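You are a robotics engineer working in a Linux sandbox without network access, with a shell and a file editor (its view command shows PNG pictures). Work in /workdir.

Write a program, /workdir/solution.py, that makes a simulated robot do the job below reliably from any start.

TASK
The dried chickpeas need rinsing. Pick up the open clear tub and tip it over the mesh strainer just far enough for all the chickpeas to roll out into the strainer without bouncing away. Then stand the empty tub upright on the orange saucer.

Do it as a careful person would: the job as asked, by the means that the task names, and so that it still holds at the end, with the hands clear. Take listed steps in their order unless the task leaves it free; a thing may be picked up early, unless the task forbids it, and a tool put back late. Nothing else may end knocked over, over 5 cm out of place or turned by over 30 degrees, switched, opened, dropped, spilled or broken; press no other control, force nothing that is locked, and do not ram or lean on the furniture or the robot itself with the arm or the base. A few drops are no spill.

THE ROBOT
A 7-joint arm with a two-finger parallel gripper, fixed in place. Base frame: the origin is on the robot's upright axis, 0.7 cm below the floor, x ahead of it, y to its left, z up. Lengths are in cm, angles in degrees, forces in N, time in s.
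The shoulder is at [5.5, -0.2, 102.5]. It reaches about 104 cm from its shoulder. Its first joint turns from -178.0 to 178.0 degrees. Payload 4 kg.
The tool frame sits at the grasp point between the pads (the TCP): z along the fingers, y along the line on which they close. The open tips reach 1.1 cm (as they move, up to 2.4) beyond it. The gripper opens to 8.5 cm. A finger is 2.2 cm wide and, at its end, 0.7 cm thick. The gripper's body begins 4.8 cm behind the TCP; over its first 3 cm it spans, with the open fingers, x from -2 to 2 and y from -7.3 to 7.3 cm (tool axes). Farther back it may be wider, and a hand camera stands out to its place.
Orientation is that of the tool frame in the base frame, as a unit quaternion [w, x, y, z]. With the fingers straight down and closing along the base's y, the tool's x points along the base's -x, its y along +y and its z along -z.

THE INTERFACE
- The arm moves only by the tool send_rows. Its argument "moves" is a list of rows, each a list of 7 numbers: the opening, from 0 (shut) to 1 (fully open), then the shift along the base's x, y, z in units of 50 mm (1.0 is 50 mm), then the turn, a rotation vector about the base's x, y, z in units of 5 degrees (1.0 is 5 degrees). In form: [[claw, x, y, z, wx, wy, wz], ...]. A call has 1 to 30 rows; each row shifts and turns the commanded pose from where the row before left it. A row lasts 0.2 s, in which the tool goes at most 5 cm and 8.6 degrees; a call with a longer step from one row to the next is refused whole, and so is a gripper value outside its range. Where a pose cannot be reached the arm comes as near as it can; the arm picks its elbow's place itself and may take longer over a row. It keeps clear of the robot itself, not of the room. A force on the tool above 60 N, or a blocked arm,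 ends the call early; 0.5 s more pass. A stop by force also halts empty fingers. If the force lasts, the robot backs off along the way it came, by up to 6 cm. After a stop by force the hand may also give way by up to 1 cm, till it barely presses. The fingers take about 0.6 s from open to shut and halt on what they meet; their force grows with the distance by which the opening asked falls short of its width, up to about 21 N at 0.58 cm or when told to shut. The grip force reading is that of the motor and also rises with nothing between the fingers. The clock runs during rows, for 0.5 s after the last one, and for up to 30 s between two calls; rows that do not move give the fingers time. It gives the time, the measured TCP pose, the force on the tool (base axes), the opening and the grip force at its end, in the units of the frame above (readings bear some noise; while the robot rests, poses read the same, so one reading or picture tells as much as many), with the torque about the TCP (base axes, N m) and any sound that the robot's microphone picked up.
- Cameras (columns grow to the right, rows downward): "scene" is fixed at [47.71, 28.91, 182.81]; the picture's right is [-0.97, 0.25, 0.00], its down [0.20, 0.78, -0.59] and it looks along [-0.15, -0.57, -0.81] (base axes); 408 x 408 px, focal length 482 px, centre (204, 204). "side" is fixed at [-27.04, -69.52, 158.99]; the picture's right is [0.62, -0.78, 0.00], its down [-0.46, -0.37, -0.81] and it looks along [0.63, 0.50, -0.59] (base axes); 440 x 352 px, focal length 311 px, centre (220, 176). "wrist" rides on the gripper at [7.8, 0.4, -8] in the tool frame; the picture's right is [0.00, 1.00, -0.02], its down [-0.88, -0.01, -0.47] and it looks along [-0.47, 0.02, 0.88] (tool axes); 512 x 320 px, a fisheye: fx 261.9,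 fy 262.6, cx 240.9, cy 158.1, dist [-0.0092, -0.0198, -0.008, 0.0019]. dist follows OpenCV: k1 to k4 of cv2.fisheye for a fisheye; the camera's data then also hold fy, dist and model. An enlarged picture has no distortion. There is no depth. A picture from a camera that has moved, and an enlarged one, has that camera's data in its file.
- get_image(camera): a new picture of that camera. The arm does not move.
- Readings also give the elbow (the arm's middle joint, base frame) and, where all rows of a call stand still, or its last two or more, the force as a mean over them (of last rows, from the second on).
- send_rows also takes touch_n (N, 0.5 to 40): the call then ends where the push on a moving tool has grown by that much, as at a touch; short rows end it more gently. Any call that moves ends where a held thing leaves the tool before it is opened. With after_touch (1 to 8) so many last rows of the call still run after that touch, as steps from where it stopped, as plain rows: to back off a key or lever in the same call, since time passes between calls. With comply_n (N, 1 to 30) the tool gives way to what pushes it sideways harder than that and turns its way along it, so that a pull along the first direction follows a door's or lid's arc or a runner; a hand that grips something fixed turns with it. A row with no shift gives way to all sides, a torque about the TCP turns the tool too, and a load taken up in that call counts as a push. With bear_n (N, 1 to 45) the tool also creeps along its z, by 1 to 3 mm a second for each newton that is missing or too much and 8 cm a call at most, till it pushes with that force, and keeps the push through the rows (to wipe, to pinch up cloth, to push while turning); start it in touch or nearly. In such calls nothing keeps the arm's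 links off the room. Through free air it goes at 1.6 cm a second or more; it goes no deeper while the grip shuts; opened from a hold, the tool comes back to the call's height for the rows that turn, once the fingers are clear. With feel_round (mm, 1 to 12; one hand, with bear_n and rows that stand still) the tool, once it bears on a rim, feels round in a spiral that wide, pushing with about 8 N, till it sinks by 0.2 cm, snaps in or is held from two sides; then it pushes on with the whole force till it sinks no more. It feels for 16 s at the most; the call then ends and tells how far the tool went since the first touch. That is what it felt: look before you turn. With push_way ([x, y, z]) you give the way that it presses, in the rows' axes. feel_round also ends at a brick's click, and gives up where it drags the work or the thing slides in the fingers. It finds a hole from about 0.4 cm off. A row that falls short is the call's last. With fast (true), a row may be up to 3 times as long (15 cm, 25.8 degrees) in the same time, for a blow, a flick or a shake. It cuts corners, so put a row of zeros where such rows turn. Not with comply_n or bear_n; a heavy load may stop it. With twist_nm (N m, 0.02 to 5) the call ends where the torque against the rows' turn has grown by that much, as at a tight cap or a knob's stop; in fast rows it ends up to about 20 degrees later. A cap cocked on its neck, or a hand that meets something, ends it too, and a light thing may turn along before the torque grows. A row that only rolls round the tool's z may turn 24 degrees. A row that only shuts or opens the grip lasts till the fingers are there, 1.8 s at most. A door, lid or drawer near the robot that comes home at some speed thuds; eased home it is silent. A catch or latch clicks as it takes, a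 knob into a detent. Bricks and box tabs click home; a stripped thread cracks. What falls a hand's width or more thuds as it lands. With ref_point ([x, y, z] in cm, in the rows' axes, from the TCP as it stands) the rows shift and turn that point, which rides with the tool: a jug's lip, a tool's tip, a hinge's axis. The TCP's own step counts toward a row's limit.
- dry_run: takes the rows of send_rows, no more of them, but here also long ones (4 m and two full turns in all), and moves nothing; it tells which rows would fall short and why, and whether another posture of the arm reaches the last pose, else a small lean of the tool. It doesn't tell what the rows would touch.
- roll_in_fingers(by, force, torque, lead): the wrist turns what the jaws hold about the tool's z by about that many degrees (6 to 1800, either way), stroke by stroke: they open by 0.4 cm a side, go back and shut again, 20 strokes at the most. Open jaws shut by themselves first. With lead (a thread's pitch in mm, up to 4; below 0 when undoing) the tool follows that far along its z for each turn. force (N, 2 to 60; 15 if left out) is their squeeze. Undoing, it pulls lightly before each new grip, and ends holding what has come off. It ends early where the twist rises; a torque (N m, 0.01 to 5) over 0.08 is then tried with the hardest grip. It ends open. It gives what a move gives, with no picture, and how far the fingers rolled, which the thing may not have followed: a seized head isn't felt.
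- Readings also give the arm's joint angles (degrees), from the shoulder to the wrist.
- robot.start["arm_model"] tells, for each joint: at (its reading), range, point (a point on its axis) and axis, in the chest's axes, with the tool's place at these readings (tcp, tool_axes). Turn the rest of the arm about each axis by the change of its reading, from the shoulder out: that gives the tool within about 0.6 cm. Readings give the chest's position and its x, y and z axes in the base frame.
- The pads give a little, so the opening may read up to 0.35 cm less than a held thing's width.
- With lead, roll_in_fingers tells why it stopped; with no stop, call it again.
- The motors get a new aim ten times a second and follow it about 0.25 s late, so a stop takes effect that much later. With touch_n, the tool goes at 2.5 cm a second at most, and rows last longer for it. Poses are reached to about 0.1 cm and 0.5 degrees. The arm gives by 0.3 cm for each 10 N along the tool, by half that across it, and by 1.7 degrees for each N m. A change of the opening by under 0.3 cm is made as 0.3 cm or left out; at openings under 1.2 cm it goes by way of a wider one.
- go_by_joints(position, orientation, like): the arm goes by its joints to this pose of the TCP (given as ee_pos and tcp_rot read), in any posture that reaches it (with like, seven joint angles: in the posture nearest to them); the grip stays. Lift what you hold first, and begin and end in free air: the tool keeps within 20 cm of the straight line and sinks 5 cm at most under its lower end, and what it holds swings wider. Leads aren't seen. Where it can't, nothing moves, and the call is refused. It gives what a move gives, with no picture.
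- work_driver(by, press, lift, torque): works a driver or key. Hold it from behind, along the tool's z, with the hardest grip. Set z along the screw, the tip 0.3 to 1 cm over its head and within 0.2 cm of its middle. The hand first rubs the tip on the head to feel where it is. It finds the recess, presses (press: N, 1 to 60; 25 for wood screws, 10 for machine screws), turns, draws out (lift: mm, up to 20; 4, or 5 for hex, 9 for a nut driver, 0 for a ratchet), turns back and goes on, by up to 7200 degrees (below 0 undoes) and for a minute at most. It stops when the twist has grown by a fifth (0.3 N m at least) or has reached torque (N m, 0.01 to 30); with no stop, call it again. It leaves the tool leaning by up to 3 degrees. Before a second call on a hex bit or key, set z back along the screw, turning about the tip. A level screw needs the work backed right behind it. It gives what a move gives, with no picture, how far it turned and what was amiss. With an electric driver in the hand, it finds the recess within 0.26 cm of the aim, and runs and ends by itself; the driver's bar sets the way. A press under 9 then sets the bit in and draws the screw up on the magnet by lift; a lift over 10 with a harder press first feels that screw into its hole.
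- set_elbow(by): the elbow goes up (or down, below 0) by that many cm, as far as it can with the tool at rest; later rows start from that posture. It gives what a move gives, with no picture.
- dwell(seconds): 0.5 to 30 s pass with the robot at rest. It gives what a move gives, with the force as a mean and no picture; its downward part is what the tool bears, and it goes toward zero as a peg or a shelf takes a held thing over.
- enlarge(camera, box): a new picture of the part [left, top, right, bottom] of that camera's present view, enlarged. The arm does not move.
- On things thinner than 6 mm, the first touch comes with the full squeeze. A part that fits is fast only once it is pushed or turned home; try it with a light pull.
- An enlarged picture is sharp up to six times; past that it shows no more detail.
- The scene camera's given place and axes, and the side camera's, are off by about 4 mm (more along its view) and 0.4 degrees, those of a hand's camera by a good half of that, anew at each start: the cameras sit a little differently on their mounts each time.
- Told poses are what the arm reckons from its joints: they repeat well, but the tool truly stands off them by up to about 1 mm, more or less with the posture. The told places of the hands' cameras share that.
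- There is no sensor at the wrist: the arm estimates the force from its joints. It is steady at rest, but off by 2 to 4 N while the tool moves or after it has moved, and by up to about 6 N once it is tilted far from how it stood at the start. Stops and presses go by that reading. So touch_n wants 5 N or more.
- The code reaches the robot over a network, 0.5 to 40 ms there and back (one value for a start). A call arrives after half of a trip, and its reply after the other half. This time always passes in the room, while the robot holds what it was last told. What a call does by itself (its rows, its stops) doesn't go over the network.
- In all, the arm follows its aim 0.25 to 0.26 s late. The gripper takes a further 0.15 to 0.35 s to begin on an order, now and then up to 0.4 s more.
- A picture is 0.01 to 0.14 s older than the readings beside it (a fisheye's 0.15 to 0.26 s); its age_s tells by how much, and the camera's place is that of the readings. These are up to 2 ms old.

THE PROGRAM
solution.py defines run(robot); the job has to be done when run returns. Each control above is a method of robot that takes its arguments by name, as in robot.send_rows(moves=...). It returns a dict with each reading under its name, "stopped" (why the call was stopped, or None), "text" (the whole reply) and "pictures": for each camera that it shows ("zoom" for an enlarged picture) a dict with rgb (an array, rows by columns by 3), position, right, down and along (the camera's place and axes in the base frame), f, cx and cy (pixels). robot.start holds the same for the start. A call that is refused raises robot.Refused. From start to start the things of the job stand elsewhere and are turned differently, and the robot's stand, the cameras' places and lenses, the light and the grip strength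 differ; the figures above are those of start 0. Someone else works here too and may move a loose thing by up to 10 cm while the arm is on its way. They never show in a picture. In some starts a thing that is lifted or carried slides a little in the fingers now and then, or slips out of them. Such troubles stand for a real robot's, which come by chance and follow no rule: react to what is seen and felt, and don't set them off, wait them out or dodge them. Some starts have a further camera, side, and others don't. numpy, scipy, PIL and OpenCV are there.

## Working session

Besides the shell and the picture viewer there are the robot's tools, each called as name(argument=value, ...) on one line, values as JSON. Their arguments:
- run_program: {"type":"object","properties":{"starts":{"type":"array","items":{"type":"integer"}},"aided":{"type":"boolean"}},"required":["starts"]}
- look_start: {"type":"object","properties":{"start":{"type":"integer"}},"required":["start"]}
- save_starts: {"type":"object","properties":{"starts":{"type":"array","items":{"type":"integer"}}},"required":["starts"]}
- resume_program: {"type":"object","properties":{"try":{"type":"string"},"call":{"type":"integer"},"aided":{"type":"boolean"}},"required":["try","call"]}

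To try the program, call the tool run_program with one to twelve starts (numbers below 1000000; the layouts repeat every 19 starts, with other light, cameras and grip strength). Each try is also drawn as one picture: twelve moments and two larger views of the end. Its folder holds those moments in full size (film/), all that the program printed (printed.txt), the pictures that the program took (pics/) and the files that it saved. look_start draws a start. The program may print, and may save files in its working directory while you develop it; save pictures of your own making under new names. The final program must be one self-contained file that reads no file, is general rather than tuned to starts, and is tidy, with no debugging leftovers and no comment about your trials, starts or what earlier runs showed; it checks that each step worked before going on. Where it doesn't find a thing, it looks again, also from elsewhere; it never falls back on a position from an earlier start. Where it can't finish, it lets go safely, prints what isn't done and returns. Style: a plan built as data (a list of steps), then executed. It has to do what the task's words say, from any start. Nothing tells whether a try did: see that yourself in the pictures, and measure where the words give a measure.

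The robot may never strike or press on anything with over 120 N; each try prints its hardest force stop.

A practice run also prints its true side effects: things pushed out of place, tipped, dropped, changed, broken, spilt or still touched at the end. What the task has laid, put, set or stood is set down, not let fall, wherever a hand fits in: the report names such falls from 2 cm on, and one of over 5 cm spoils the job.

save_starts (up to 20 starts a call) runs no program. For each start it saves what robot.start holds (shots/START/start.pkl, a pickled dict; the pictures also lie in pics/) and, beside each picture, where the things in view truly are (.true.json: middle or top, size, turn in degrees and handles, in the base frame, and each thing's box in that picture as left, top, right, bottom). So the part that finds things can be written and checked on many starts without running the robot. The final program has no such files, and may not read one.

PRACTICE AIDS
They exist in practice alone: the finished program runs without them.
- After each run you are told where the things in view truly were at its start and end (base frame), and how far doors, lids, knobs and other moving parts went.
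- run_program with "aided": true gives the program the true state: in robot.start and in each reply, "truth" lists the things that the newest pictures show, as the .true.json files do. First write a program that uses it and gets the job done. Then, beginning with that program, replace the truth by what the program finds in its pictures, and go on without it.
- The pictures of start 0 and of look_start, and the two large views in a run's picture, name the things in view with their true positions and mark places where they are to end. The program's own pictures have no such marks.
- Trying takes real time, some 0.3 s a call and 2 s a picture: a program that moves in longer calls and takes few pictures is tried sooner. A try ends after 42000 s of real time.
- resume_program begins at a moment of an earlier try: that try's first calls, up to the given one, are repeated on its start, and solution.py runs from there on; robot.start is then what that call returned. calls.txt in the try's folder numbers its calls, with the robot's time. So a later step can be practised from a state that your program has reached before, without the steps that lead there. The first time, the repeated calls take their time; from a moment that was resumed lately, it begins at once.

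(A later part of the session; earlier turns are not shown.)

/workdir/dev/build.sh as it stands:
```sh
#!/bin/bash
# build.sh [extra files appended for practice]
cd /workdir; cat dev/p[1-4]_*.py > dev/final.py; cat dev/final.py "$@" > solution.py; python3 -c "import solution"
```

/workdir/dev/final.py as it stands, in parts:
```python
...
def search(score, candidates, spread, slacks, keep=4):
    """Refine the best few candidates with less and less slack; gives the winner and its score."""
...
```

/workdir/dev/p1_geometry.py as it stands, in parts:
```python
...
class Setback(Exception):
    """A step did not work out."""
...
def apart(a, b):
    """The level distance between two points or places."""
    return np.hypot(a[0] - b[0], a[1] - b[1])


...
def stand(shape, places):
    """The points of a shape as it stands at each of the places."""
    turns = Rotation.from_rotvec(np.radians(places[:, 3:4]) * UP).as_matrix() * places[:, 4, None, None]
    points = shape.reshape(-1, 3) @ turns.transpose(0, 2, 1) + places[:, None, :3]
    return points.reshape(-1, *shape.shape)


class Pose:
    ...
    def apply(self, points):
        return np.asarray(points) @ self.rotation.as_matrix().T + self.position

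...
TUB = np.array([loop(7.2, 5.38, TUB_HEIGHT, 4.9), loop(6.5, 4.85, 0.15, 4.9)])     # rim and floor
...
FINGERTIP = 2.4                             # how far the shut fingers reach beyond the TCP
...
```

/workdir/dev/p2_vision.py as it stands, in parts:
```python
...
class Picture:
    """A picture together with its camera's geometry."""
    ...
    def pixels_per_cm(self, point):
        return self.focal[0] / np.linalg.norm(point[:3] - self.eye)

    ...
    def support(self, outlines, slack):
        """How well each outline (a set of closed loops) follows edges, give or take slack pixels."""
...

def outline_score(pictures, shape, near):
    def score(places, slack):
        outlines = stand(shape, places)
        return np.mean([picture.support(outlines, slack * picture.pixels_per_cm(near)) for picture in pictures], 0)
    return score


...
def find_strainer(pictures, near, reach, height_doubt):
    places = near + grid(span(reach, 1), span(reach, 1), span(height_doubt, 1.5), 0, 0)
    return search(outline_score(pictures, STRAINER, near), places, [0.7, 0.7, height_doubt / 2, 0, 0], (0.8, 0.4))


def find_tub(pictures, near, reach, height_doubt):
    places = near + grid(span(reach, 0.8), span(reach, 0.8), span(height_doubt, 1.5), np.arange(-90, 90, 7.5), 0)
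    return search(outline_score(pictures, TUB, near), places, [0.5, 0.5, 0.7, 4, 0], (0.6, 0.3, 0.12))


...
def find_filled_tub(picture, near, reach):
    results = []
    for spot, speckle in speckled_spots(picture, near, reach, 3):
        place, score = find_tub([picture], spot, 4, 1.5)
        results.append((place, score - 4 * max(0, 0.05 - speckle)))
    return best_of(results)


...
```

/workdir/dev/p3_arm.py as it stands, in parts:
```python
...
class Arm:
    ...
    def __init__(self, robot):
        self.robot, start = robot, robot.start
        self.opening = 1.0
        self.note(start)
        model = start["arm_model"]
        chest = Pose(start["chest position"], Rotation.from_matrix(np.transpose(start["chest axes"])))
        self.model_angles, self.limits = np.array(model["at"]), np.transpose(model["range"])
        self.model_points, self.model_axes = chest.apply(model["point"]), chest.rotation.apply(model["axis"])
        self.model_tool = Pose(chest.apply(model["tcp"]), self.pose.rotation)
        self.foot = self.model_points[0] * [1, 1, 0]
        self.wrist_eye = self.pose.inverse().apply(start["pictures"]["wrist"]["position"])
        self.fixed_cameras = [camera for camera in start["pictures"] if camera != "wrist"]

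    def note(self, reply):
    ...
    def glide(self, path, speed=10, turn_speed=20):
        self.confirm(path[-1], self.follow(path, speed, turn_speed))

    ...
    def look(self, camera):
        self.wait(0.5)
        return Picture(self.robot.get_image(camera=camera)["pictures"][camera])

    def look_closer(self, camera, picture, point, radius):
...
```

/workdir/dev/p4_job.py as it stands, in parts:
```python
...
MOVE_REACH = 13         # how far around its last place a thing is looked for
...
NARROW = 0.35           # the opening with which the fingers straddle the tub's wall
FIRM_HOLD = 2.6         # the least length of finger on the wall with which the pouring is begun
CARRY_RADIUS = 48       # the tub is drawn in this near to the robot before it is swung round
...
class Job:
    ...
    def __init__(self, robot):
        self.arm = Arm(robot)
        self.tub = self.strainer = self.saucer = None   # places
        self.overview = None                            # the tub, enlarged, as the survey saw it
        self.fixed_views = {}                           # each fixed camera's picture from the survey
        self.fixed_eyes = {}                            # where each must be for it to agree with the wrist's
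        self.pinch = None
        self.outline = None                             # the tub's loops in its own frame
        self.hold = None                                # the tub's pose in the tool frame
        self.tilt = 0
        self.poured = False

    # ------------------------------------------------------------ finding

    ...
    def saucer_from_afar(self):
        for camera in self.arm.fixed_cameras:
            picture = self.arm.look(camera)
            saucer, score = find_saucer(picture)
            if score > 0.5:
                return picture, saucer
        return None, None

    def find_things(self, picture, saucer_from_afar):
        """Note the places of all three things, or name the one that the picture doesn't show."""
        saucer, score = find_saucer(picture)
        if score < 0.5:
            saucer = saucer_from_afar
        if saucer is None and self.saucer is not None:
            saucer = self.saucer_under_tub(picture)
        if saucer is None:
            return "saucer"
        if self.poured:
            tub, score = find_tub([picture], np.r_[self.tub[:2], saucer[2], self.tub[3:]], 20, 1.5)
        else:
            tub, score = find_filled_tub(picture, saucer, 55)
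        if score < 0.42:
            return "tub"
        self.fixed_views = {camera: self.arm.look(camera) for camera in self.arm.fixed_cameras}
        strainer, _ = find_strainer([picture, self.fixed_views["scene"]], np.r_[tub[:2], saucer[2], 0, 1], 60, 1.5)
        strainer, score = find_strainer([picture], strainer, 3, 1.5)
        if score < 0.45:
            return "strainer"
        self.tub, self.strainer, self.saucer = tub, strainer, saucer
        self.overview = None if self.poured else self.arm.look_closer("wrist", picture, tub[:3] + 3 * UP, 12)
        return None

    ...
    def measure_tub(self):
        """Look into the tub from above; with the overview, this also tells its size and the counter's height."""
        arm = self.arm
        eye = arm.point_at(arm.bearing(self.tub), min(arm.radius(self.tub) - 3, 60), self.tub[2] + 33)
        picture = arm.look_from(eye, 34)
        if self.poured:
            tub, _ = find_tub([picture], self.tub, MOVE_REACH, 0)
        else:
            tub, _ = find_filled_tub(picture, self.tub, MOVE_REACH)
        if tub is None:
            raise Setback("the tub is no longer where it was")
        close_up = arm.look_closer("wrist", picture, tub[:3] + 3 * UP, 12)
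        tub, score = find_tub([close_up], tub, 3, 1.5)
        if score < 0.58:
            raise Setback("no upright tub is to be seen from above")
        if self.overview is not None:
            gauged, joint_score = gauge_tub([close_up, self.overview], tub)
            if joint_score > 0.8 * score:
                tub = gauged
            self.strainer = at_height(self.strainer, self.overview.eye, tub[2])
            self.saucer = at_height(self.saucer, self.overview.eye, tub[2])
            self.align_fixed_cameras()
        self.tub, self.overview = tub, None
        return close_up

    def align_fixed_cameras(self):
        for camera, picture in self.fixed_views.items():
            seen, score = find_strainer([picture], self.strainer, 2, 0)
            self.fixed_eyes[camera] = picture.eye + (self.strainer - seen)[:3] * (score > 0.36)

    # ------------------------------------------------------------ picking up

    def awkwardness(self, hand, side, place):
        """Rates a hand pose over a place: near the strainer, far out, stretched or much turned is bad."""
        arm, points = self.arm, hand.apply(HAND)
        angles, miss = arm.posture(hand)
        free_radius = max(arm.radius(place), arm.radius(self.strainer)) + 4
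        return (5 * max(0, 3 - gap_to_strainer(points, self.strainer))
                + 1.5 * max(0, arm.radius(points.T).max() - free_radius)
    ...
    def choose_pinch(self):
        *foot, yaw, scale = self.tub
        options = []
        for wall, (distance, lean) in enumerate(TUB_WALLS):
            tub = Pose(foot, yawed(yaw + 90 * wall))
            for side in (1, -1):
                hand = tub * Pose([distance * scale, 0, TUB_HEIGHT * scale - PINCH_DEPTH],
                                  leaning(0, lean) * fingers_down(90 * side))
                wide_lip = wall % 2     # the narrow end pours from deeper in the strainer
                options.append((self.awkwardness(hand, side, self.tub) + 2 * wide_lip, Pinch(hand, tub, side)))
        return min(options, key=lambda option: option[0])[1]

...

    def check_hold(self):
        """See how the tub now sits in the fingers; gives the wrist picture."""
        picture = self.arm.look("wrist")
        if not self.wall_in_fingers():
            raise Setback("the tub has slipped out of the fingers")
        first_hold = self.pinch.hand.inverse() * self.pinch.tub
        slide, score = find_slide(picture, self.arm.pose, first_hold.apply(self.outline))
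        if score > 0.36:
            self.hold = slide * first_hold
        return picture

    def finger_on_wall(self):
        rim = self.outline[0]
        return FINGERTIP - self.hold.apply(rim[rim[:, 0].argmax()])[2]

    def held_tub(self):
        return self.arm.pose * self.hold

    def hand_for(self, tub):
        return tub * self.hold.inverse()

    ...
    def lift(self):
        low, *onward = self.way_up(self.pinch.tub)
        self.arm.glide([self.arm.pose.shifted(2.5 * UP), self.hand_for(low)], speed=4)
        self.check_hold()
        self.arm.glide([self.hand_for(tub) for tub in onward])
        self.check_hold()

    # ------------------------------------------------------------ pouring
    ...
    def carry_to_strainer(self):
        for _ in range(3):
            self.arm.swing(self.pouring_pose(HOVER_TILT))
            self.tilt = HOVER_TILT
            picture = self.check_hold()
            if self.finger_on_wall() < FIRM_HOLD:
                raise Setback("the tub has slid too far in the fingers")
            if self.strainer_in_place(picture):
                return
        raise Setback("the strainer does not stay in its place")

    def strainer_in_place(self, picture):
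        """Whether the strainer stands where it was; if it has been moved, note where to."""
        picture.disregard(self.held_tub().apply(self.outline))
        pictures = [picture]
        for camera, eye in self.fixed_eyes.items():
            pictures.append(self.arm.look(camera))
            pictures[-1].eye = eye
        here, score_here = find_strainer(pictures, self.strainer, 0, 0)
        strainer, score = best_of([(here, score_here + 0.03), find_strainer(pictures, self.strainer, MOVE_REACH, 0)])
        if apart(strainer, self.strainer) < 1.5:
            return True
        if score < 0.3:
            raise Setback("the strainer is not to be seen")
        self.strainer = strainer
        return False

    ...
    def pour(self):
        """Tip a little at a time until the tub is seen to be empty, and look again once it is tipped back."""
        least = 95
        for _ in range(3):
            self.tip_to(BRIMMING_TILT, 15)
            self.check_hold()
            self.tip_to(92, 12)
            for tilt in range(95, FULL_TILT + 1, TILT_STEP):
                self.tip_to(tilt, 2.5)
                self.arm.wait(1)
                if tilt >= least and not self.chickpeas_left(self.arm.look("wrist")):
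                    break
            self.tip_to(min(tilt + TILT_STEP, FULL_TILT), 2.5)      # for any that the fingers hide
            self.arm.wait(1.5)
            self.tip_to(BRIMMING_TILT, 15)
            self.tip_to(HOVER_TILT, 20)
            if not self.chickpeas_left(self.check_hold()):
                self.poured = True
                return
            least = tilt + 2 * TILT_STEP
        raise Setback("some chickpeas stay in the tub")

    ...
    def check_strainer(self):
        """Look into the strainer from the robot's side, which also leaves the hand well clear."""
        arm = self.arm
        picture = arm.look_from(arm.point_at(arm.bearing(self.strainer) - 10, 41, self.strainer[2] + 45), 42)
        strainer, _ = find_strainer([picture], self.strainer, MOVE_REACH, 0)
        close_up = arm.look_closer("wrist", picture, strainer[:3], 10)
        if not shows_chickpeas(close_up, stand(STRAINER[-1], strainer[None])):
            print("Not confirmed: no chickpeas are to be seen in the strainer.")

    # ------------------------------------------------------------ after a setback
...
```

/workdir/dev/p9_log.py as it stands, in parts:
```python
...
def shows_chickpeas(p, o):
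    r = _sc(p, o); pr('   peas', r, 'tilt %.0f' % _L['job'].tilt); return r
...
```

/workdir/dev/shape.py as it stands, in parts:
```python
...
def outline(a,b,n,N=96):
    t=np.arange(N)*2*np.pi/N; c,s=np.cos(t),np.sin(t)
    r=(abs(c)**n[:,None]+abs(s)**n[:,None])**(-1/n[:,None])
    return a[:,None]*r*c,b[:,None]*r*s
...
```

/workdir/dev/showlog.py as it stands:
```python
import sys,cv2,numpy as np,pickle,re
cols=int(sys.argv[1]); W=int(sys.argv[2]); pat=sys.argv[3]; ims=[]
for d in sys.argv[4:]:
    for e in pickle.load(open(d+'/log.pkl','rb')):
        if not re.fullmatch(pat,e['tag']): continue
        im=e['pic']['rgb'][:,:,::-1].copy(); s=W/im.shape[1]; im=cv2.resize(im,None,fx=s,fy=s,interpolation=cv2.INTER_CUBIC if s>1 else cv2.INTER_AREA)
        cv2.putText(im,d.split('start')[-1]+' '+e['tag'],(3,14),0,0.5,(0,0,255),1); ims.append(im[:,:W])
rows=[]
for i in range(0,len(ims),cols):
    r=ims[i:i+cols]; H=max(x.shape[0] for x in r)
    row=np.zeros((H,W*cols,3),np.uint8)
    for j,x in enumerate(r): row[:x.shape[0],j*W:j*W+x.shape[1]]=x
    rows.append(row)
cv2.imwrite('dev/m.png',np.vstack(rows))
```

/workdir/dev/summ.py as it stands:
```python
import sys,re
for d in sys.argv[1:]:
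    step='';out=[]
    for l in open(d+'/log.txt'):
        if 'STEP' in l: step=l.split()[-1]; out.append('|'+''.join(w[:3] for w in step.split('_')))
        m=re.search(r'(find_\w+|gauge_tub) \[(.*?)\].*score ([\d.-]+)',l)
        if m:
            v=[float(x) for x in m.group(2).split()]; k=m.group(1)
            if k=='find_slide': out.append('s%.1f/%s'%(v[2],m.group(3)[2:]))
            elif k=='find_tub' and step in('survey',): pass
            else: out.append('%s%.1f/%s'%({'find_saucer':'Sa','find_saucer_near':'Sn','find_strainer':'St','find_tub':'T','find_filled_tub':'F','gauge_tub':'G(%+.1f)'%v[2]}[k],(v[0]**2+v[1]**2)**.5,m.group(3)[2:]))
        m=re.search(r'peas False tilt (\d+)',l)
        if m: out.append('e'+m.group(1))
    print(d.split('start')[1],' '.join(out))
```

View /workdir/dev/m.png

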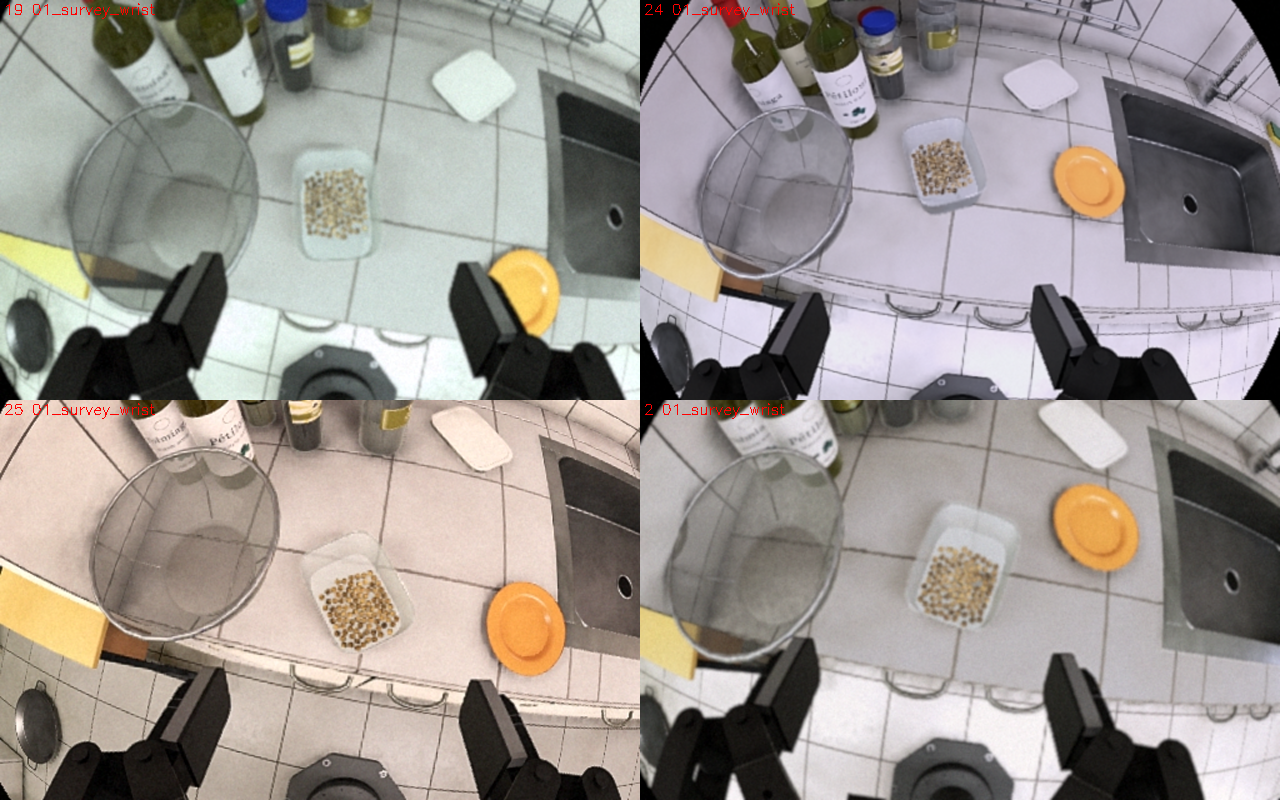

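```bash
cd /workdir && cat > dev/ed.py <<'E'
def sub(f,a,b):
    s=open(f).read(); assert s.count(a)==1,(a,s.count(a)); open(f,'w').write(s.replace(a,b))
def cut(f,a,b,new):
    s=open(f).read(); i=s.index(a); j=s.index(b,i) if b else len(s); open(f,'w').write(s[:i]+new+s[j:])
G,V,A,J=['/workdir/dev/'+n for n in ('p1_geometry.py','p2_vision.py','p3_arm.py','p4_job.py')]
E
python3 - <<'E'
import sys; sys.path.insert(0,'dev')
from ed import *
sub(V,'''        return np.mean([picture.support(outlines, slack * picture.pixels_per_cm(near)) for picture in pictures], 0)
''','''        supports = [picture.support(outlines, slack * picture.pixels_per_cm(near)) for picture in pictures]
        return np.mean(supports, 0) - 0.003 * (places[:, 2] - near[2]) ** 2
''')
sub(V,'''def outline_score(pictures, shape, near):
''','''def outline_score(pictures, shape, near):
    """Rates places by the edges along the shape's outline, favouring those level with near."""
''')
sub(A,'''        self.fixed_cameras = [camera for camera in start["pictures"] if camera != "wrist"]
''','''        self.fixed_eyes = {camera: np.array(picture["position"], float)
                           for camera, picture in start["pictures"].items() if camera != "wrist"}
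''')
sub(A,'''        return Picture(self.robot.get_image(camera=camera)["pictures"][camera])
''','''        picture = Picture(self.robot.get_image(camera=camera)["pictures"][camera])
        picture.eye = self.fixed_eyes.get(camera, picture.eye)
        return picture
''')
sub(J,'''        self.fixed_eyes = {}                            # where each must be for it to agree with the wrist's
''','')
sub(J,'''        self.poured = False

''','''        self.tipped = False                             # the tub has been tipped, so it may be empty
        self.poured = False                             # it has been seen to be empty

''')
sub(J,'for camera in self.arm.fixed_cameras:\n','for camera in self.arm.fixed_eyes:\n')
cut(J,'''        if self.poured:
            tub, score = find_tub([picture], np.r_''','''        strainer, _ = find_strainer([picture, self.fixed''','''        self.fixed_views = {camera: self.arm.look(camera) for camera in self.arm.fixed_eyes}
        if self.tipped:
            tub, _ = find_tub([picture, *self.fixed_views.values()], self.tub, 20, 1.5)
            tub, score = find_tub([picture], tub, 2, 0)
        else:
            tub, score = find_filled_tub(picture, saucer, 55)
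        if score < 0.42:
            return "tub"
''')
sub(J,'None if self.poured else self.arm.look_closer','None if self.tipped else self.arm.look_closer')
sub(J,'''        if self.poured:
            tub, _ = find_tub([picture], self.tub, MOVE_REACH, 0)''','''        if self.tipped:
            tub, _ = find_tub([picture], self.tub, MOVE_REACH, 0)''')
cut(J,'''        self.tub, self.overview = tub, None''','''    # ------------------------------------------------------------ picking up''','''        if self.tipped and apart(tub, self.saucer) > 15:    # nearer by, the saucer's colour shows through
            self.poured = not shows_chickpeas(close_up, stand(TUB[1], tub[None]))
        self.tub, self.overview = tub, None
        return close_up

    def align_fixed_cameras(self):
        """Shift each fixed camera so that it sees the strainer where the more exact wrist camera does."""
        for camera, picture in self.fixed_views.items():
            seen, score = find_strainer([picture], self.strainer, 2, 0)
            if score > 0.36:
                self.arm.fixed_eyes[camera] = picture.eye + self.strainer[:3] - seen[:3]

''')
cut(J,'''        pictures = [picture]
        for camera, eye''','''        here, score_here''','''        pictures = [picture] + [self.arm.look(camera) for camera in self.arm.fixed_eyes]
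''')
sub(J,'''    def check_hold(self):
        """See how the tub now sits in the fingers; gives the wrist picture."""''','''    def check_hold(self, must_be_seen=False):
        """See how the tub now sits in the fingers; gives the wrist picture."""''')
sub(J,'''            self.hold = slide * first_hold
        return picture

    def finger_on_wall(self):
        rim = self.outline[0]
        return FINGERTIP - self.hold.apply(rim[rim[:, 0].argmax()])[2]
''','''            self.hold = slide * first_hold
        elif must_be_seen:
            raise Setback("the tub is not to be seen in the fingers")
        return picture

    def require_firm_hold(self):
        rim = self.outline[0]
        if FINGERTIP - self.hold.apply(rim[rim[:, 0].argmax()])[2] < FIRM_HOLD:
            raise Setback("the tub has slid too far in the fingers")
''')
sub(J,'''        self.check_hold()
        self.arm.glide([self.hand_for(tub) for tub in onward])
        self.check_hold()
''','''        self.check_hold(must_be_seen=True)
        self.require_firm_hold()
        self.arm.glide([self.hand_for(tub) for tub in onward])
        self.check_hold()
        self.require_firm_hold()
''')
sub(J,'''            if self.finger_on_wall() < FIRM_HOLD:
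                raise Setback("the tub has slid too far in the fingers")
''','''            self.require_firm_hold()
''')
sub(J,'# the least length of finger on the wall with which the pouring is begun','# with less length of finger on the wall, the tub is put back and pinched anew')
sub(J,'''        least = 95
''','''        self.tipped, least = True, 95
''')
sub(J,'''            print("Not confirmed: no chickpeas are to be seen in the strainer.")
''','''            self.poured = False
            raise Setback("no chickpeas are to be seen there")
''')
sub(J,'''        *foot, yaw, scale = self.tub
''','''        if apart(self.tub, self.strainer) < 12:
            raise Setback("the tub lies in the strainer, where the hand does not fit")
        *foot, yaw, scale = self.tub
''')
E
dev/build.sh dev/p9_log.py
```

```text
(no output)
```

run_program(starts=[101,102,104,105,106,109,110,111,1000,2001,3002,4003], aided=true)

```text
start 101: the program ran to its end; ended at 132 s after 85 calls; force stops 0; side effects: none; picture: runs/014_start101/film.png
truly, at the start (base frame, cm): food tub middle [48.6, -32.8, 89.4], turned -8.0 degrees; mesh strainer middle [65.2, -17.6, 92.4], turned -53.0 degrees; saucer middle [31.0, -51.6, 87.2], turned -139.0 degrees; bottom light switch middle [74.7, -8.3, 136.0], turned to 20.0 degrees (shut 0.0, open 20.0); middle light switch middle [74.7, -8.3, 138.4], turned to 20.0 degrees (shut 0.0, open 20.0); top light switch middle [74.7, -8.3, 140.8], turned to 20.0 degrees (shut 0.0, open 20.0)
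truly, at the end (base frame, cm): food tub middle [30.9, -51.8, 91.1], turned 0.0 degrees; mesh strainer middle [65.2, -17.6, 92.4], turned -53.0 degrees; saucer middle [30.9, -51.6, 87.2], turned -139.0 degrees; bottom light switch middle [74.7, -8.3, 136.0], turned to 20.0 degrees (shut 0.0, open 20.0); middle light switch middle [74.7, -8.3, 138.4], turned to 20.0 degrees (shut 0.0, open 20.0); top light switch middle [74.7, -8.3, 140.8], turned to 20.0 degrees (shut 0.0, open 20.0); wine bottle middle [78.5, -29.4, 103.0], turned -65.0 degrees
truly, parts that move: bottom light switch turns from 0 (shut) to 20 (open) degrees: 20 at the start, 20 to 20 on the way, 20 at the end; middle light switch turns from 0 (shut) to 20 (open) degrees: 20 at the start, 20 to 20 on the way, 20 at the end; top light switch turns from 0 (shut) to 20 (open) degrees: 20 at the start, 20 to 20 on the way, 20 at the end
Done: the tub is emptied and stands on the saucer.

start 102: the program ran to its end; ended at 136 s after 85 calls; force stops 0; side effects: none; picture: runs/014_start102/film.png
truly, at the start (base frame, cm): food tub middle [60.4, -41.3, 89.7], turned 143.0 degrees; mesh strainer middle [65.4, -12.0, 92.8], turned -37.0 degrees; saucer middle [36.8, -46.7, 87.5], turned -154.0 degrees
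truly, at the end (base frame, cm): food tub middle [36.6, -46.8, 91.5], turned -180.0 degrees; mesh strainer middle [65.4, -12.0, 92.8], turned -37.0 degrees; saucer middle [36.8, -46.7, 87.5], turned -154.0 degrees; bottom light switch middle [74.1, -1.6, 136.3], turned to 20.0 degrees (shut 0.0, open 20.0); middle light switch middle [74.1, -1.6, 138.7], turned to 20.0 degrees (shut 0.0, open 20.0); wine bottle middle [78.7, -24.2, 103.4], turned -104.0 degrees
truly, parts that move: bottom light switch turns from 0 (shut) to 20 (open) degrees: 20 at the start, 20 to 20 on the way, 20 at the end; middle light switch turns from 0 (shut) to 20 (open) degrees: 20 at the start, 20 to 20 on the way, 20 at the end
Done: the tub is emptied and stands on the saucer.

start 104: the program ran to its end; ended at 128 s after 81 calls; force stops 0; side effects: none; picture: runs/014_start104/film.png
truly, at the start (base frame, cm): food tub middle [46.0, -38.0, 89.7], turned 155.0 degrees; mesh strainer middle [59.6, -15.1, 92.7], turned -55.0 degrees; saucer middle [32.4, -48.6, 87.4], turned 124.0 degrees
truly, at the end (base frame, cm): food tub middle [32.4, -48.7, 91.4], turned 150.0 degrees; mesh strainer middle [59.6, -15.1, 92.7], turned -55.0 degrees; saucer middle [32.4, -48.6, 87.4], turned 125.0 degrees; bottom light switch middle [69.5, -6.8, 136.2], turned to 20.0 degrees (shut 0.0, open 20.0); middle light switch middle [69.5, -6.8, 138.6], turned to 20.0 degrees (shut 0.0, open 20.0); top light switch middle [69.5, -6.8, 141.0], turned to 20.0 degrees (shut 0.0, open 20.0); wine bottle middle [74.2, -31.7, 103.3], turned -43.0 degrees; wine bottle middle [80.1, -22.0, 103.3], turned -94.0 degrees; melamine plate middle [71.8, -51.0, 119.1], turned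 -42.0 degrees; melamine plate middle [74.9, -48.0, 119.9], turned -42.0 degrees
truly, parts that move: bottom light switch turns from 0 (shut) to 20 (open) degrees: 20 at the start, 20 to 20 on the way, 20 at the end; middle light switch turns from 0 (shut) to 20 (open) degrees: 20 at the start, 20 to 20 on the way, 20 at the end; top light switch turns from 0 (shut) to 20 (open) degrees: 20 at the start, 20 to 20 on the way, 20 at the end
Done: the tub is emptied and stands on the saucer.

start 105: the program ran to its end; ended at 135 s after 85 calls; force stops 0; side effects: none; picture: runs/014_start105/film.png
truly, at the start (base frame, cm): food tub middle [53.9, -30.9, 89.7], turned 165.0 degrees; mesh strainer middle [64.2, -5.9, 92.7], turned -57.0 degrees; saucer middle [37.2, -44.5, 87.5], turned 48.0 degrees
truly, at the end (base frame, cm): food tub middle [37.2, -44.5, 91.4], turned 180.0 degrees; mesh strainer middle [64.2, -5.9, 92.7], turned -57.0 degrees; saucer middle [37.2, -44.4, 87.5], turned 49.0 degrees; bottom light switch middle [73.6, 4.1, 136.3], turned to 20.0 degrees (shut 0.0, open 20.0); middle light switch middle [73.6, 4.1, 138.7], turned to 20.0 degrees (shut 0.0, open 20.0); top light switch middle [73.6, 4.1, 141.1], turned to 20.0 degrees (shut 0.0, open 20.0); wine bottle middle [78.8, -16.7, 103.3], turned -61.0 degrees; peppercorn jar middle [76.4, -30.1, 95.6], turned -114.0 degrees; melamine plate middle [78.6, -39.9, 119.1], turned -39.0 degrees; wine bottle middle [84.0, -9.4, 103.3], turned -89.0 degrees; melamine plate middle [81.5, -36.7, 119.9], turned -39.0 degrees; melamine plate middle [72.7, -46.5, 118.4], turned -40.0 degrees
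truly, parts that move: bottom light switch turns from 0 (shut) to 20 (open) degrees: 20 at the start, 20 to 20 on the way, 20 at the end; middle light switch turns from 0 (shut) to 20 (open) degrees: 20 at the start, 20 to 20 on the way, 20 at the end; top light switch turns from 0 (shut) to 20 (open) degrees: 20 at the start, 20 to 20 on the way, 20 at the end
Done: the tub is emptied and stands on the saucer.

start 106: the program ran to its end; ended at 134 s after 75 calls; force stops 0; side effects: none; picture: runs/014_start106/film.png
truly, at the start (base frame, cm): food tub middle [59.4, -34.1, 89.4], turned 51.0 degrees; mesh strainer middle [65.5, -5.1, 92.4], turned -36.0 degrees; saucer middle [46.4, -46.7, 87.1], turned -7.0 degrees; bottom light switch middle [73.5, 3.5, 135.9], turned to 20.0 degrees (shut 0.0, open 20.0); middle light switch middle [73.5, 3.5, 138.3], turned to 20.0 degrees (shut 0.0, open 20.0); top light switch middle [73.5, 3.5, 140.7], turned to 20.0 degrees (shut 0.0, open 20.0)
truly, at the end (base frame, cm): food tub middle [46.6, -46.7, 91.1], turned 61.0 degrees; mesh strainer middle [65.5, -5.1, 92.4], turned -36.0 degrees; saucer middle [46.4, -46.7, 87.1], turned -7.0 degrees; bottom light switch middle [73.5, 3.5, 135.9], turned to 20.0 degrees (shut 0.0, open 20.0); middle light switch middle [73.5, 3.5, 138.3], turned to 20.0 degrees (shut 0.0, open 20.0); top light switch middle [73.5, 3.5, 140.7], turned to 20.0 degrees (shut 0.0, open 20.0); wine bottle middle [79.0, -17.3, 103.0], turned -60.0 degrees; peppercorn jar middle [75.5, -30.9, 95.2], turned -101.0 degrees; wine bottle middle [85.2, -11.0, 103.0], turned -90.0 degrees
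truly, parts that move: bottom light switch turns from 0 (shut) to 20 (open) degrees: 20 at the start, 20 to 20 on the way, 20 at the end; middle light switch turns from 0 (shut) to 20 (open) degrees: 20 at the start, 20 to 20 on the way, 20 at the end; top light switch turns from 0 (shut) to 20 (open) degrees: 20 at the start, 20 to 20 on the way, 20 at the end
REFUSED survey go_by_joints it found no way there; nothing moved
Done: the tub is emptied and stands on the saucer.

start 109: the program ran to its end; ended at 135 s after 81 calls; force stops 0; side effects: none; picture: runs/014_start109/film.png
truly, at the start (base frame, cm): food tub middle [55.1, -37.0, 90.2], turned -42.0 degrees; mesh strainer middle [63.8, -14.2, 93.2], turned -56.0 degrees; saucer middle [38.7, -55.6, 88.0], turned -58.0 degrees; bottom light switch middle [73.5, -5.7, 136.8], turned to 20.0 degrees (shut 0.0, open 20.0); middle light switch middle [73.5, -5.7, 139.2], turned to 20.0 degrees (shut 0.0, open 20.0); top light switch middle [73.5, -5.7, 141.6], turned to 20.0 degrees (shut 0.0, open 20.0)
truly, at the end (base frame, cm): food tub middle [38.9, -55.7, 91.9], turned -15.0 degrees; mesh strainer middle [63.8, -14.2, 93.2], turned -56.0 degrees; saucer middle [38.6, -55.6, 88.0], turned -58.0 degrees; bottom light switch middle [73.5, -5.7, 136.8], turned to 20.0 degrees (shut 0.0, open 20.0); middle light switch middle [73.5, -5.7, 139.2], turned to 20.0 degrees (shut 0.0, open 20.0); top light switch middle [73.5, -5.7, 141.6], turned to 20.0 degrees (shut 0.0, open 20.0); wine bottle middle [77.3, -26.8, 103.8], turned -65.0 degrees
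truly, parts that move: bottom light switch turns from 0 (shut) to 20 (open) degrees: 20 at the start, 20 to 20 on the way, 20 at the end; middle light switch turns from 0 (shut) to 20 (open) degrees: 20 at the start, 20 to 20 on the way, 20 at the end; top light switch turns from 0 (shut) to 20 (open) degrees: 20 at the start, 20 to 20 on the way, 20 at the end
Done: the tub is emptied and stands on the saucer.

start 110: the program ran to its end; ended at 136 s after 81 calls; force stops 0; side effects: none; picture: runs/014_start110/film.png
truly, at the start (base frame, cm): food tub middle [59.0, -35.7, 89.7], turned -40.0 degrees; mesh strainer middle [65.3, -10.3, 92.7], turned -39.0 degrees; saucer middle [41.1, -53.4, 87.5], turned 177.0 degrees; bottom light switch middle [74.0, -2.2, 136.3], turned to 20.0 degrees (shut 0.0, open 20.0); middle light switch middle [74.0, -2.2, 138.7], turned to 20.0 degrees (shut 0.0, open 20.0)
truly, at the end (base frame, cm): food tub middle [41.0, -53.4, 91.4], turned -15.0 degrees; mesh strainer middle [65.3, -10.3, 92.7], turned -39.0 degrees; saucer middle [41.1, -53.4, 87.5], turned 177.0 degrees; bottom light switch middle [74.0, -2.2, 136.3], turned to 20.0 degrees (shut 0.0, open 20.0); middle light switch middle [74.0, -2.2, 138.7], turned to 20.0 degrees (shut 0.0, open 20.0); top light switch middle [74.0, -2.2, 141.1], turned to 20.0 degrees (shut 0.0, open 20.0); wine bottle middle [79.1, -25.1, 103.3], turned -51.0 degrees
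truly, parts that move: bottom light switch turns from 0 (shut) to 20 (open) degrees: 20 at the start, 20 to 20 on the way, 20 at the end; middle light switch turns from 0 (shut) to 20 (open) degrees: 20 at the start, 20 to 20 on the way, 20 at the end; top light switch turns from 0 (shut) to 20 (open) degrees: 20 at the start, 20 to 20 on the way, 20 at the end
Done: the tub is emptied and stands on the saucer.

start 111: the program ran to its end; ended at 126 s after 81 calls; force stops 0; side effects: none; picture: runs/014_start111/film.png
truly, at the start (base frame, cm): food tub middle [49.4, -31.9, 88.7], turned -168.0 degrees; mesh strainer middle [64.7, -15.0, 91.7], turned -29.0 degrees; saucer middle [45.7, -60.3, 86.5], turned 137.0 degrees
truly, at the end (base frame, cm): food tub middle [46.1, -60.1, 90.4], turned 165.0 degrees; mesh strainer middle [64.7, -15.0, 91.7], turned -29.0 degrees; saucer middle [45.6, -60.2, 86.5], turned 137.0 degrees; bottom light switch middle [73.8, -4.7, 135.3], turned to 20.0 degrees (shut 0.0, open 20.0); middle light switch middle [73.8, -4.7, 137.7], turned to 20.0 degrees (shut 0.0, open 20.0); top light switch middle [73.8, -4.7, 140.1], turned to 20.0 degrees (shut 0.0, open 20.0); wine bottle middle [79.1, -25.5, 102.3], turned -61.0 degrees
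truly, parts that move: bottom light switch turns from 0 (shut) to 20 (open) degrees: 20 at the start, 20 to 20 on the way, 20 at the end; middle light switch turns from 0 (shut) to 20 (open) degrees: 20 at the start, 20 to 20 on the way, 20 at the end; top light switch turns from 0 (shut) to 20 (open) degrees: 20 at the start, 20 to 20 on the way, 20 at the end
Done: the tub is emptied and stands on the saucer.

start 1000: the program ran to its end; ended at 145 s after 81 calls; force stops 0; side effects: none; picture: runs/014_start1000/film.png
truly, at the start (base frame, cm): food tub middle [56.6, -35.1, 89.1], turned -65.0 degrees; mesh strainer middle [64.8, -10.2, 92.1], turned -51.0 degrees; saucer middle [36.7, -45.1, 86.9], turned -121.0 degrees; bottom light switch middle [73.3, -0.3, 135.7], turned to 20.0 degrees (shut 0.0, open 20.0); middle light switch middle [73.3, -0.3, 138.1], turned to 20.0 degrees (shut 0.0, open 20.0)
truly, at the end (base frame, cm): food tub middle [36.9, -45.1, 90.8], turned -45.0 degrees; mesh strainer middle [64.8, -10.2, 92.1], turned -51.0 degrees; saucer middle [36.7, -45.1, 86.9], turned -121.0 degrees; bottom light switch middle [73.3, -0.3, 135.7], turned to 20.0 degrees (shut 0.0, open 20.0); middle light switch middle [73.3, -0.3, 138.1], turned to 20.0 degrees (shut 0.0, open 20.0); wine bottle middle [78.2, -22.6, 102.7], turned -67.0 degrees
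truly, parts that move: bottom light switch turns from 0 (shut) to 20 (open) degrees: 20 at the start, 20 to 20 on the way, 20 at the end; middle light switch turns from 0 (shut) to 20 (open) degrees: 20 at the start, 20 to 20 on the way, 20 at the end; top light switch turns from 0 (shut) to 20 (open) degrees: 20 at the start, 20 to 20 on the way, 20 at the end
Done: the tub is emptied and stands on the saucer.

start 2001: the program ran to its end; ended at 124 s after 77 calls; force stops 0; side effects: none; picture: runs/014_start2001/film.png
truly, at the start (base frame, cm): food tub middle [48.6, -32.8, 89.4], turned -8.0 degrees; mesh strainer middle [65.2, -17.6, 92.4], turned -53.0 degrees; saucer middle [31.0, -51.6, 87.2], turned -139.0 degrees
truly, at the end (base frame, cm): food tub middle [31.0, -51.6, 91.1], turned -164.0 degrees; mesh strainer middle [65.2, -17.6, 92.4], turned -53.0 degrees; saucer middle [30.9, -51.6, 87.2], turned -139.0 degrees; bottom light switch middle [74.7, -8.3, 136.0], turned to 20.0 degrees (shut 0.0, open 20.0); middle light switch middle [74.7, -8.3, 138.4], turned to 20.0 degrees (shut 0.0, open 20.0); top light switch middle [74.7, -8.3, 140.8], turned to 20.0 degrees (shut 0.0, open 20.0); wine bottle middle [78.5, -29.4, 103.0], turned -65.0 degrees
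truly, parts that move: bottom light switch turns from 0 (shut) to 20 (open) degrees: 20 at the start, 20 to 20 on the way, 20 at the end; middle light switch turns from 0 (shut) to 20 (open) degrees: 20 at the start, 20 to 20 on the way, 20 at the end; top light switch turns from 0 (shut) to 20 (open) degrees: 20 at the start, 20 to 20 on the way, 20 at the end
Done: the tub is emptied and stands on the saucer.

start 3002: the program ran to its end; ended at 133 s after 81 calls; force stops 0; side effects: none; picture: runs/014_start3002/film.png
truly, at the start (base frame, cm): food tub middle [44.5, -34.5, 90.0], turned 144.0 degrees; mesh strainer middle [57.1, -16.8, 93.0], turned -34.0 degrees; saucer middle [16.8, -47.5, 87.7], turned -153.0 degrees; bottom light switch middle [67.5, -9.6, 136.6], turned to 20.0 degrees (shut 0.0, open 20.0); middle light switch middle [67.5, -9.6, 139.0], turned to 20.0 degrees (shut 0.0, open 20.0); top light switch middle [67.5, -9.6, 141.4], turned to 20.0 degrees (shut 0.0, open 20.0)
truly, at the end (base frame, cm): food tub middle [16.8, -47.5, 91.7], turned 165.0 degrees; mesh strainer middle [57.1, -16.8, 93.0], turned -34.0 degrees; saucer middle [16.8, -47.5, 87.7], turned -153.0 degrees; bottom light switch middle [67.5, -9.6, 136.6], turned to 20.0 degrees (shut 0.0, open 20.0); middle light switch middle [67.5, -9.6, 139.0], turned to 20.0 degrees (shut 0.0, open 20.0); top light switch middle [67.5, -9.6, 141.4], turned to 20.0 degrees (shut 0.0, open 20.0); wine bottle middle [67.3, -34.0, 103.6], turned -22.0 degrees; wine bottle middle [75.2, -24.7, 103.6], turned -98.0 degrees; melamine plate middle [68.4, -51.2, 120.2], turned -49.0 degrees; melamine plate middle [65.0, -53.8, 119.4], turned -48.0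 degrees; peppercorn jar middle [66.0, -43.7, 95.9], turned -53.0 degrees; melamine plate middle [58.1, -59.3, 118.6], turned -50.0 degrees
truly, parts that move: bottom light switch turns from 0 (shut) to 20 (open) degrees: 20 at the start, 20 to 20 on the way, 20 at the end; middle light switch turns from 0 (shut) to 20 (open) degrees: 20 at the start, 20 to 20 on the way, 20 at the end; top light switch turns from 0 (shut) to 20 (open) degrees: 20 at the start, 20 to 20 on the way, 20 at the end
Done: the tub is emptied and stands on the saucer.

start 4003: the program ran to its end; ended at 142 s after 81 calls; force stops 0; side effects: none; picture: runs/014_start4003/film.png
truly, at the start (base frame, cm): food tub middle [57.4, -36.3, 89.6], turned 113.0 degrees; mesh strainer middle [68.0, -11.6, 92.6], turned -58.0 degrees; saucer middle [51.3, -52.6, 87.3], turned 44.0 degrees; bottom light switch middle [76.7, -1.2, 136.2], turned to 20.0 degrees (shut 0.0, open 20.0); middle light switch middle [76.7, -1.2, 138.6], turned to 20.0 degrees (shut 0.0, open 20.0); top light switch middle [76.7, -1.2, 141.0], turned to 20.0 degrees (shut 0.0, open 20.0)
truly, at the end (base frame, cm): food tub middle [50.9, -52.6, 91.3], turned 12.0 degrees; mesh strainer middle [68.0, -11.6, 92.6], turned -58.0 degrees; saucer middle [51.4, -52.6, 87.3], turned 44.0 degrees; bottom light switch middle [76.7, -1.2, 136.2], turned to 20.0 degrees (shut 0.0, open 20.0); middle light switch middle [76.7, -1.2, 138.6], turned to 20.0 degrees (shut 0.0, open 20.0); top light switch middle [76.7, -1.2, 141.0], turned to 20.0 degrees (shut 0.0, open 20.0); wine bottle middle [80.7, -25.5, 103.2], turned -42.0 degrees
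truly, parts that move: bottom light switch turns from 0 (shut) to 20 (open) degrees: 20 at the start, 20 to 20 on the way, 20 at the end; middle light switch turns from 0 (shut) to 20 (open) degrees: 20 at the start, 20 to 20 on the way, 20 at the end; top light switch turns from 0 (shut) to 20 (open) degrees: 20 at the start, 20 to 20 on the way, 20 at the end
Done: the tub is emptied and stands on the saucer.
```

```bash
cd /workdir && python3 dev/summ.py runs/014_*; python3 - <<'E'
import glob,re,numpy as np
for d in sorted(glob.glob('/workdir/runs/01[24]_*')):
    step='';mx=[];ev=[]
    for l in open(d+'/log.txt'):
        if 'STEP' in l: step=l.split()[-1]
        m=re.search(r'(send|go_b) \[(.*?)\] \[(.*?)\] \[(.*?)\] ([\d.-]+)(.*)',l)
        if m:
            f=np.array(eval(m.group(4))); mx.append((round(np.linalg.norm(f),1).item(),step))
            if m.group(6).strip(): ev.append(step[:6]+':'+m.group(6).strip()[:18]+('…'+m.group(6).strip()[-12:]))
    print(d.split('start')[1],max(mx),ev)
E
```

```text
1000 |sur Sa0.6/77 Sa0.2/75 F0.5/59 St0.1/70 St0.4/68 |meatub T0.2/59 F0.2/59 T0.3/87 G(-0.4)0.3/83 St0.4/68 St0.2/35 |reaovewal T0.2/58 |pinwal |lif s-0.1/56 s-0.2/54 |cartostr s0.1/52 St0.2/44 St0.2/44 |pou s-0.3/54 e104 s-0.2/60 e35 |cartosau s-0.2/59 s-0.2/63 Sn0.4/46 |setonsau |letgo |chetubonsau T0.3/74 T0.3/91 Sn0.5/39 |chestr St0.2/67
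101 |sur Sa0.7/79 Sa0.2/78 F0.5/61 St0.4/62 St0.2/68 |meatub T0.3/60 F0.3/60 T0.1/86 G(-0.1)0.1/87 St0.7/62 St0.8/47 |reaovewal T0.1/64 |pinwal |lif s-0.1/59 s-0.1/54 |cartostr s0.7/56 St0.3/44 St0.3/44 |pou s0.5/57 e107 s1.0/66 e35 |cartosau s1.3/65 s1.5/68 Sn0.1/50 |setonsau |letgo |chetubonsau T0.1/77 T0.1/92 Sn0.2/41 |chestr St0.1/68
102 |sur Sa1.1/77 Sa0.1/75 F0.5/62 St0.4/68 St0.3/68 |meatub T0.2/66 F0.2/66 T0.1/83 G(+0.1)0.1/77 St1.0/66 St0.4/44 |reaovewal T0.2/63 |pinwal |lif s0.4/62 s0.2/59 |cartostr s0.3/51 St0.3/40 St0.3/40 |pou s0.3/55 e107 s0.3/56 e35 |cartosau s0.3/60 s0.5/63 Sn0.3/48 |setonsau |letgo |chetubonsau T0.2/74 T0.2/90 Sn0.2/35 |chestr St0.2/67
104 |sur Sa0.2/72 Sa0.1/77 F0.1/64 St0.2/55 St0.0/71 |meatub T0.1/62 F0.1/62 T0.1/84 G(+0.1)0.1/84 St0.4/40 St1.1/49 |reaovewal T0.2/65 |pinwal |lif s0.3/58 s0.4/54 |cartostr s0.7/52 St0.3/39 St0.3/39 |pou s0.7/55 e104 s1.3/62 e35 |cartosau s2.7/63 s2.6/66 Sn0.2/51 |setonsau |letgo |chetubonsau T0.1/74 T0.0/91 Sn0.2/34 |chestr St0.1/61
105 |sur Sa0.5/80 Sa0.2/78 F0.5/64 St0.2/64 St0.3/70 |meatub T0.2/65 F0.2/65 T0.2/85 G(-0.1)0.2/83 St0.6/54 St0.3/51 |reaovewal T0.3/67 |pinwal |lif s0.2/59 s0.2/58 |cartostr s0.5/51 St0.1/43 St0.1/43 |pou s0.9/55 e107 s1.1/62 e35 |cartosau s2.4/65 s2.3/68 Sn0.3/55 |setonsau |letgo |chetubonsau T0.3/75 T0.2/91 Sn0.3/36 |chestr St0.1/65
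106 |sur Sa0.4/76 Sa0.7/78 F0.8/65 St0.5/56 St0.4/67 |meatub T0.6/65 F0.6/65 T0.5/87 G(-0.4)0.5/81 St0.3/47 St0.7/40 |reaovewal T0.6/67 |pinwal |lif s0.2/50 s0.2/49 |cartostr s0.2/45 St0.3/32 St0.4/32 |pou s0.1/47 e98 s0.3/52 e35 |cartosau s0.3/48 s0.3/47 Sn0.7/50 |setonsau |letgo |chetubonsau T0.5/78 T0.5/93 Sn0.3/37 |chestr St0.3/69
109 |sur Sa0.9/77 Sa0.3/75 F0.5/57 St0.2/58 St0.2/69 |meatub T0.3/62 F0.3/62 T0.3/87 G(-0.4)0.3/83 St0.9/49 St0.2/58 |reaovewal T0.2/59 |pinwal |lif s-0.0/59 s0.0/56 |cartostr s-0.1/50 St0.2/42 St0.2/42 |pou s-0.0/58 e104 s-0.0/59 e35 |cartosau s0.0/56 s-0.1/60 Sn0.3/51 |setonsau |letgo |chetubonsau T0.2/72 T0.3/91 Sn0.1/51 |chestr St0.4/66
110 |sur Sa0.4/77 Sa0.1/78 F0.3/57 St0.4/56 St0.2/71 |meatub T0.2/61 F0.2/61 T0.1/87 G(-0.6)0.1/84 St1.6/51 St0.7/55 |reaovewal T0.4/62 |pinwal |lif s-0.1/61 s-0.1/57 |cartostr s0.2/53 St0.3/45 St0.3/45 |pou s0.1/58 e104 s0.2/57 e35 |cartosau s0.2/55 s0.2/63 Sn0.2/50 |setonsau |letgo |chetubonsau T0.2/71 T0.1/90 Sn0.1/37 |chestr St0.2/68
111 |sur Sa0.4/73 Sa0.7/77 F0.1/60 St0.4/68 St0.4/74 |meatub T0.6/64 F0.6/64 T0.5/85 G(-0.4)0.5/84 St0.6/68 St0.2/65 |reaovewal T0.3/60 |pinwal |lif s-0.0/62 s0.1/60 |cartostr s-0.3/53 St0.4/48 St0.4/48 |pou s-0.3/56 e104 s-0.2/63 e35 |cartosau s-0.3/61 s-0.2/64 Sn0.6/44 |setonsau |letgo |chetubonsau T0.4/75 T0.5/89 Sn0.6/58 |chestr St0.4/69
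2001 |sur Sa1.1/78 Sa0.4/77 F0.8/51 St0.1/62 St0.2/70 |meatub T0.1/56 F0.1/56 T0.1/87 G(+0.1)0.1/88 St1.2/60 St0.2/38 |reaovewal T0.0/55 |pinwal |lif s-0.2/57 s0.1/56 |cartostr s0.8/53 St0.1/36 St0.1/36 |pou s0.7/57 e101 s0.7/58 e36 |cartosau s0.6/70 s1.2/71 Sn0.3/53 |setonsau |letgo |chetubonsau T0.1/81 T0.1/92 Sn0.3/33 |chestr St0.1/68
3002 |sur Sa0.5/76 Sa1.5/63 F0.2/63 St0.2/48 St0.3/56 |meatub T0.3/65 F0.3/65 T0.2/84 G(+0.2)0.3/85 St0.4/44 St1.1/59 |reaovewal T0.1/66 |pinwal |lif s0.4/62 s0.3/63 |cartostr s0.3/55 St0.2/43 St0.2/43 |pou s0.2/54 e104 s0.1/60 e35 |cartosau s0.1/59 s0.1/64 Sn0.2/43 |setonsau |letgo |chetubonsau T0.3/74 T0.3/90 Sn0.2/25 |chestr St0.4/60
4003 |sur Sa0.6/77 Sa0.3/77 F0.1/72 St0.5/56 St0.1/71 |meatub T0.2/67 F0.2/67 T0.2/86 G(-0.1)0.3/81 St1.0/44 St0.5/58 |reaovewal T0.3/70 |pinwal |lif s-0.1/58 s0.2/57 |cartostr s0.9/54 St0.2/46 St0.2/46 |pou s0.4/52 e104 s0.1/56 e35 |cartosau s0.2/57 s0.4/61 Sn0.4/51 |setonsau |letgo |chetubonsau T0.3/75 T0.2/89 Sn0.5/43 |chestr St0.5/71
0 (6.7, 'set_on_saucer') []
1 (3.5, 'lift') ['set_on:stopped in row 8: …the tool got']
12 (6.1, 'pour') []
13 (6.5, 'pour') ['set_on:stopped in row 8: …the tool got']
17 (3.7, 'pour') ['set_on:stopped in row 8: …the tool got']
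18 (4.5, 'pour') []
2 (5.9, 'pour') []
21 (4.6, 'pour') ['set_on:stopped in row 8: …the tool got']
25 (4.8, 'pour') ['set_on:stopped in row 8: …the tool got']
3 (5.3, 'pour') ['set_on:stopped in row 8: …the tool got']
4 (3.7, 'measure_tub') ['set_on:stopped in row 8: …the tool got']
8 (5.4, 'pinch_wall') ['set_on:stopped in row 8: …the tool got']
1000 (3.7, 'let_go') ['set_on:stopped in row 8: …the tool got']
101 (4.8, 'pour') ['set_on:stopped in row 8: …the tool got']
102 (5.0, 'pour') []
104 (7.3, 'pour') ['set_on:stopped in row 8: …the tool got']
105 (4.0, 'pour') ['set_on:stopped in row 8: …the tool got']
106 (4.4, 'set_on_saucer') []
109 (4.1, 'pour') ['set_on:stopped in row 8: …the tool got']
110 (7.3, 'pour') ['set_on:stopped in row 8: …the tool got']
111 (6.5, 'pour') ['set_on:stopped in row 8: …the tool got']
2001 (5.4, 'set_on_saucer') []
3002 (4.5, 'pinch_wall') ['set_on:stopped in row 8: …the tool got']
4003 (5.1, 'set_on_saucer') []
```

```bash
cd /workdir && python3 dev/showlog.py 3 440 '.*(pour_wrist|check_tub_on_saucer_zoom|check_strainer_zoom)' runs/014_start{106,2001}; grep -A18 'STEP pour' runs/014_start106/log.txt | cut -c1-150
```

```text
  65.1 STEP pour
  70.7     send [68.61, -6.23, 107.76] [-16, 24, -12, 126, 0, -48, 96] [-1.0, -1.7, -1.1] 0.27   
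  71.7    find_slide [ 0.18 -0.18  0.14] [ 2.28  0.35 -0.31] score 0.47 err [-0.13 -0.28  0.14] tilt 83
  75.0     send [67.62, -6.87, 108.67] [4, 32, -8, 126, -35, -74, 105] [-2.5, -2.0, -1.1] 0.27   
  77.0     send [67.21, -6.72, 108.44] [5, 35, -7, 127, -36, -80, 104] [-0.4, -1.8, -0.4] 0.27   
  79.5    peas True tilt 95
  81.5     send [66.59, -6.53, 107.95] [5, 38, -8, 128, -36, -87, 101] [-1.9, -1.2, 0.8] 0.27   
  84.1    peas False tilt 98
  86.1     send [66.19, -6.29, 107.53] [7, 42, -7, 129, -36, -93, 99] [-1.1, -2.4, 0.8] 0.27   
  91.1     send [68.62, -6.44, 107.5] [-16, 24, -11, 126, 0, -46, 95] [-0.9, -1.5, -0.3] 0.27   
  95.6     send [70.58, -7.42, 112.82] [-5, 24, 4, 70, -3, 54, 93] [-1.2, -1.1, -0.8] 0.27   
  96.7    find_slide [ 0.01 -0.26  0.31] [ 1.99 -0.06  1.  ] score 0.52 err [-0.16 -0.31  0.4 ] tilt 37
  96.7    peas False tilt 35
  96.7 STEP carry_to_saucer
 106.0     go_b [32.98, -33.32, 108.01] [-50, 14, 2, 84, -2, 79, -66] [-0.5, 0.5, 0.2] 0.27   
 107.1    find_slide [-0.05 -0.3   0.28] [ 2.03 -0.27  1.24] score 0.48 err [-0.27 -0.47  0.38] tilt 2
 110.2     send [41.85, -43.54, 96.49] [-50, 36, 2, 70, -2, 71, -66] [0.4, 0.5, 0.6] 0.27   
 111.2    find_slide [-0.02 -0.26  0.33] [2.35 0.09 1.02] score 0.47 err [-0.25 -0.45  0.39] tilt 2
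 111.2    find_saucer_near [ 0.71 -0.   -0.34  0.    1.  ] score 0.50 0.1s
```

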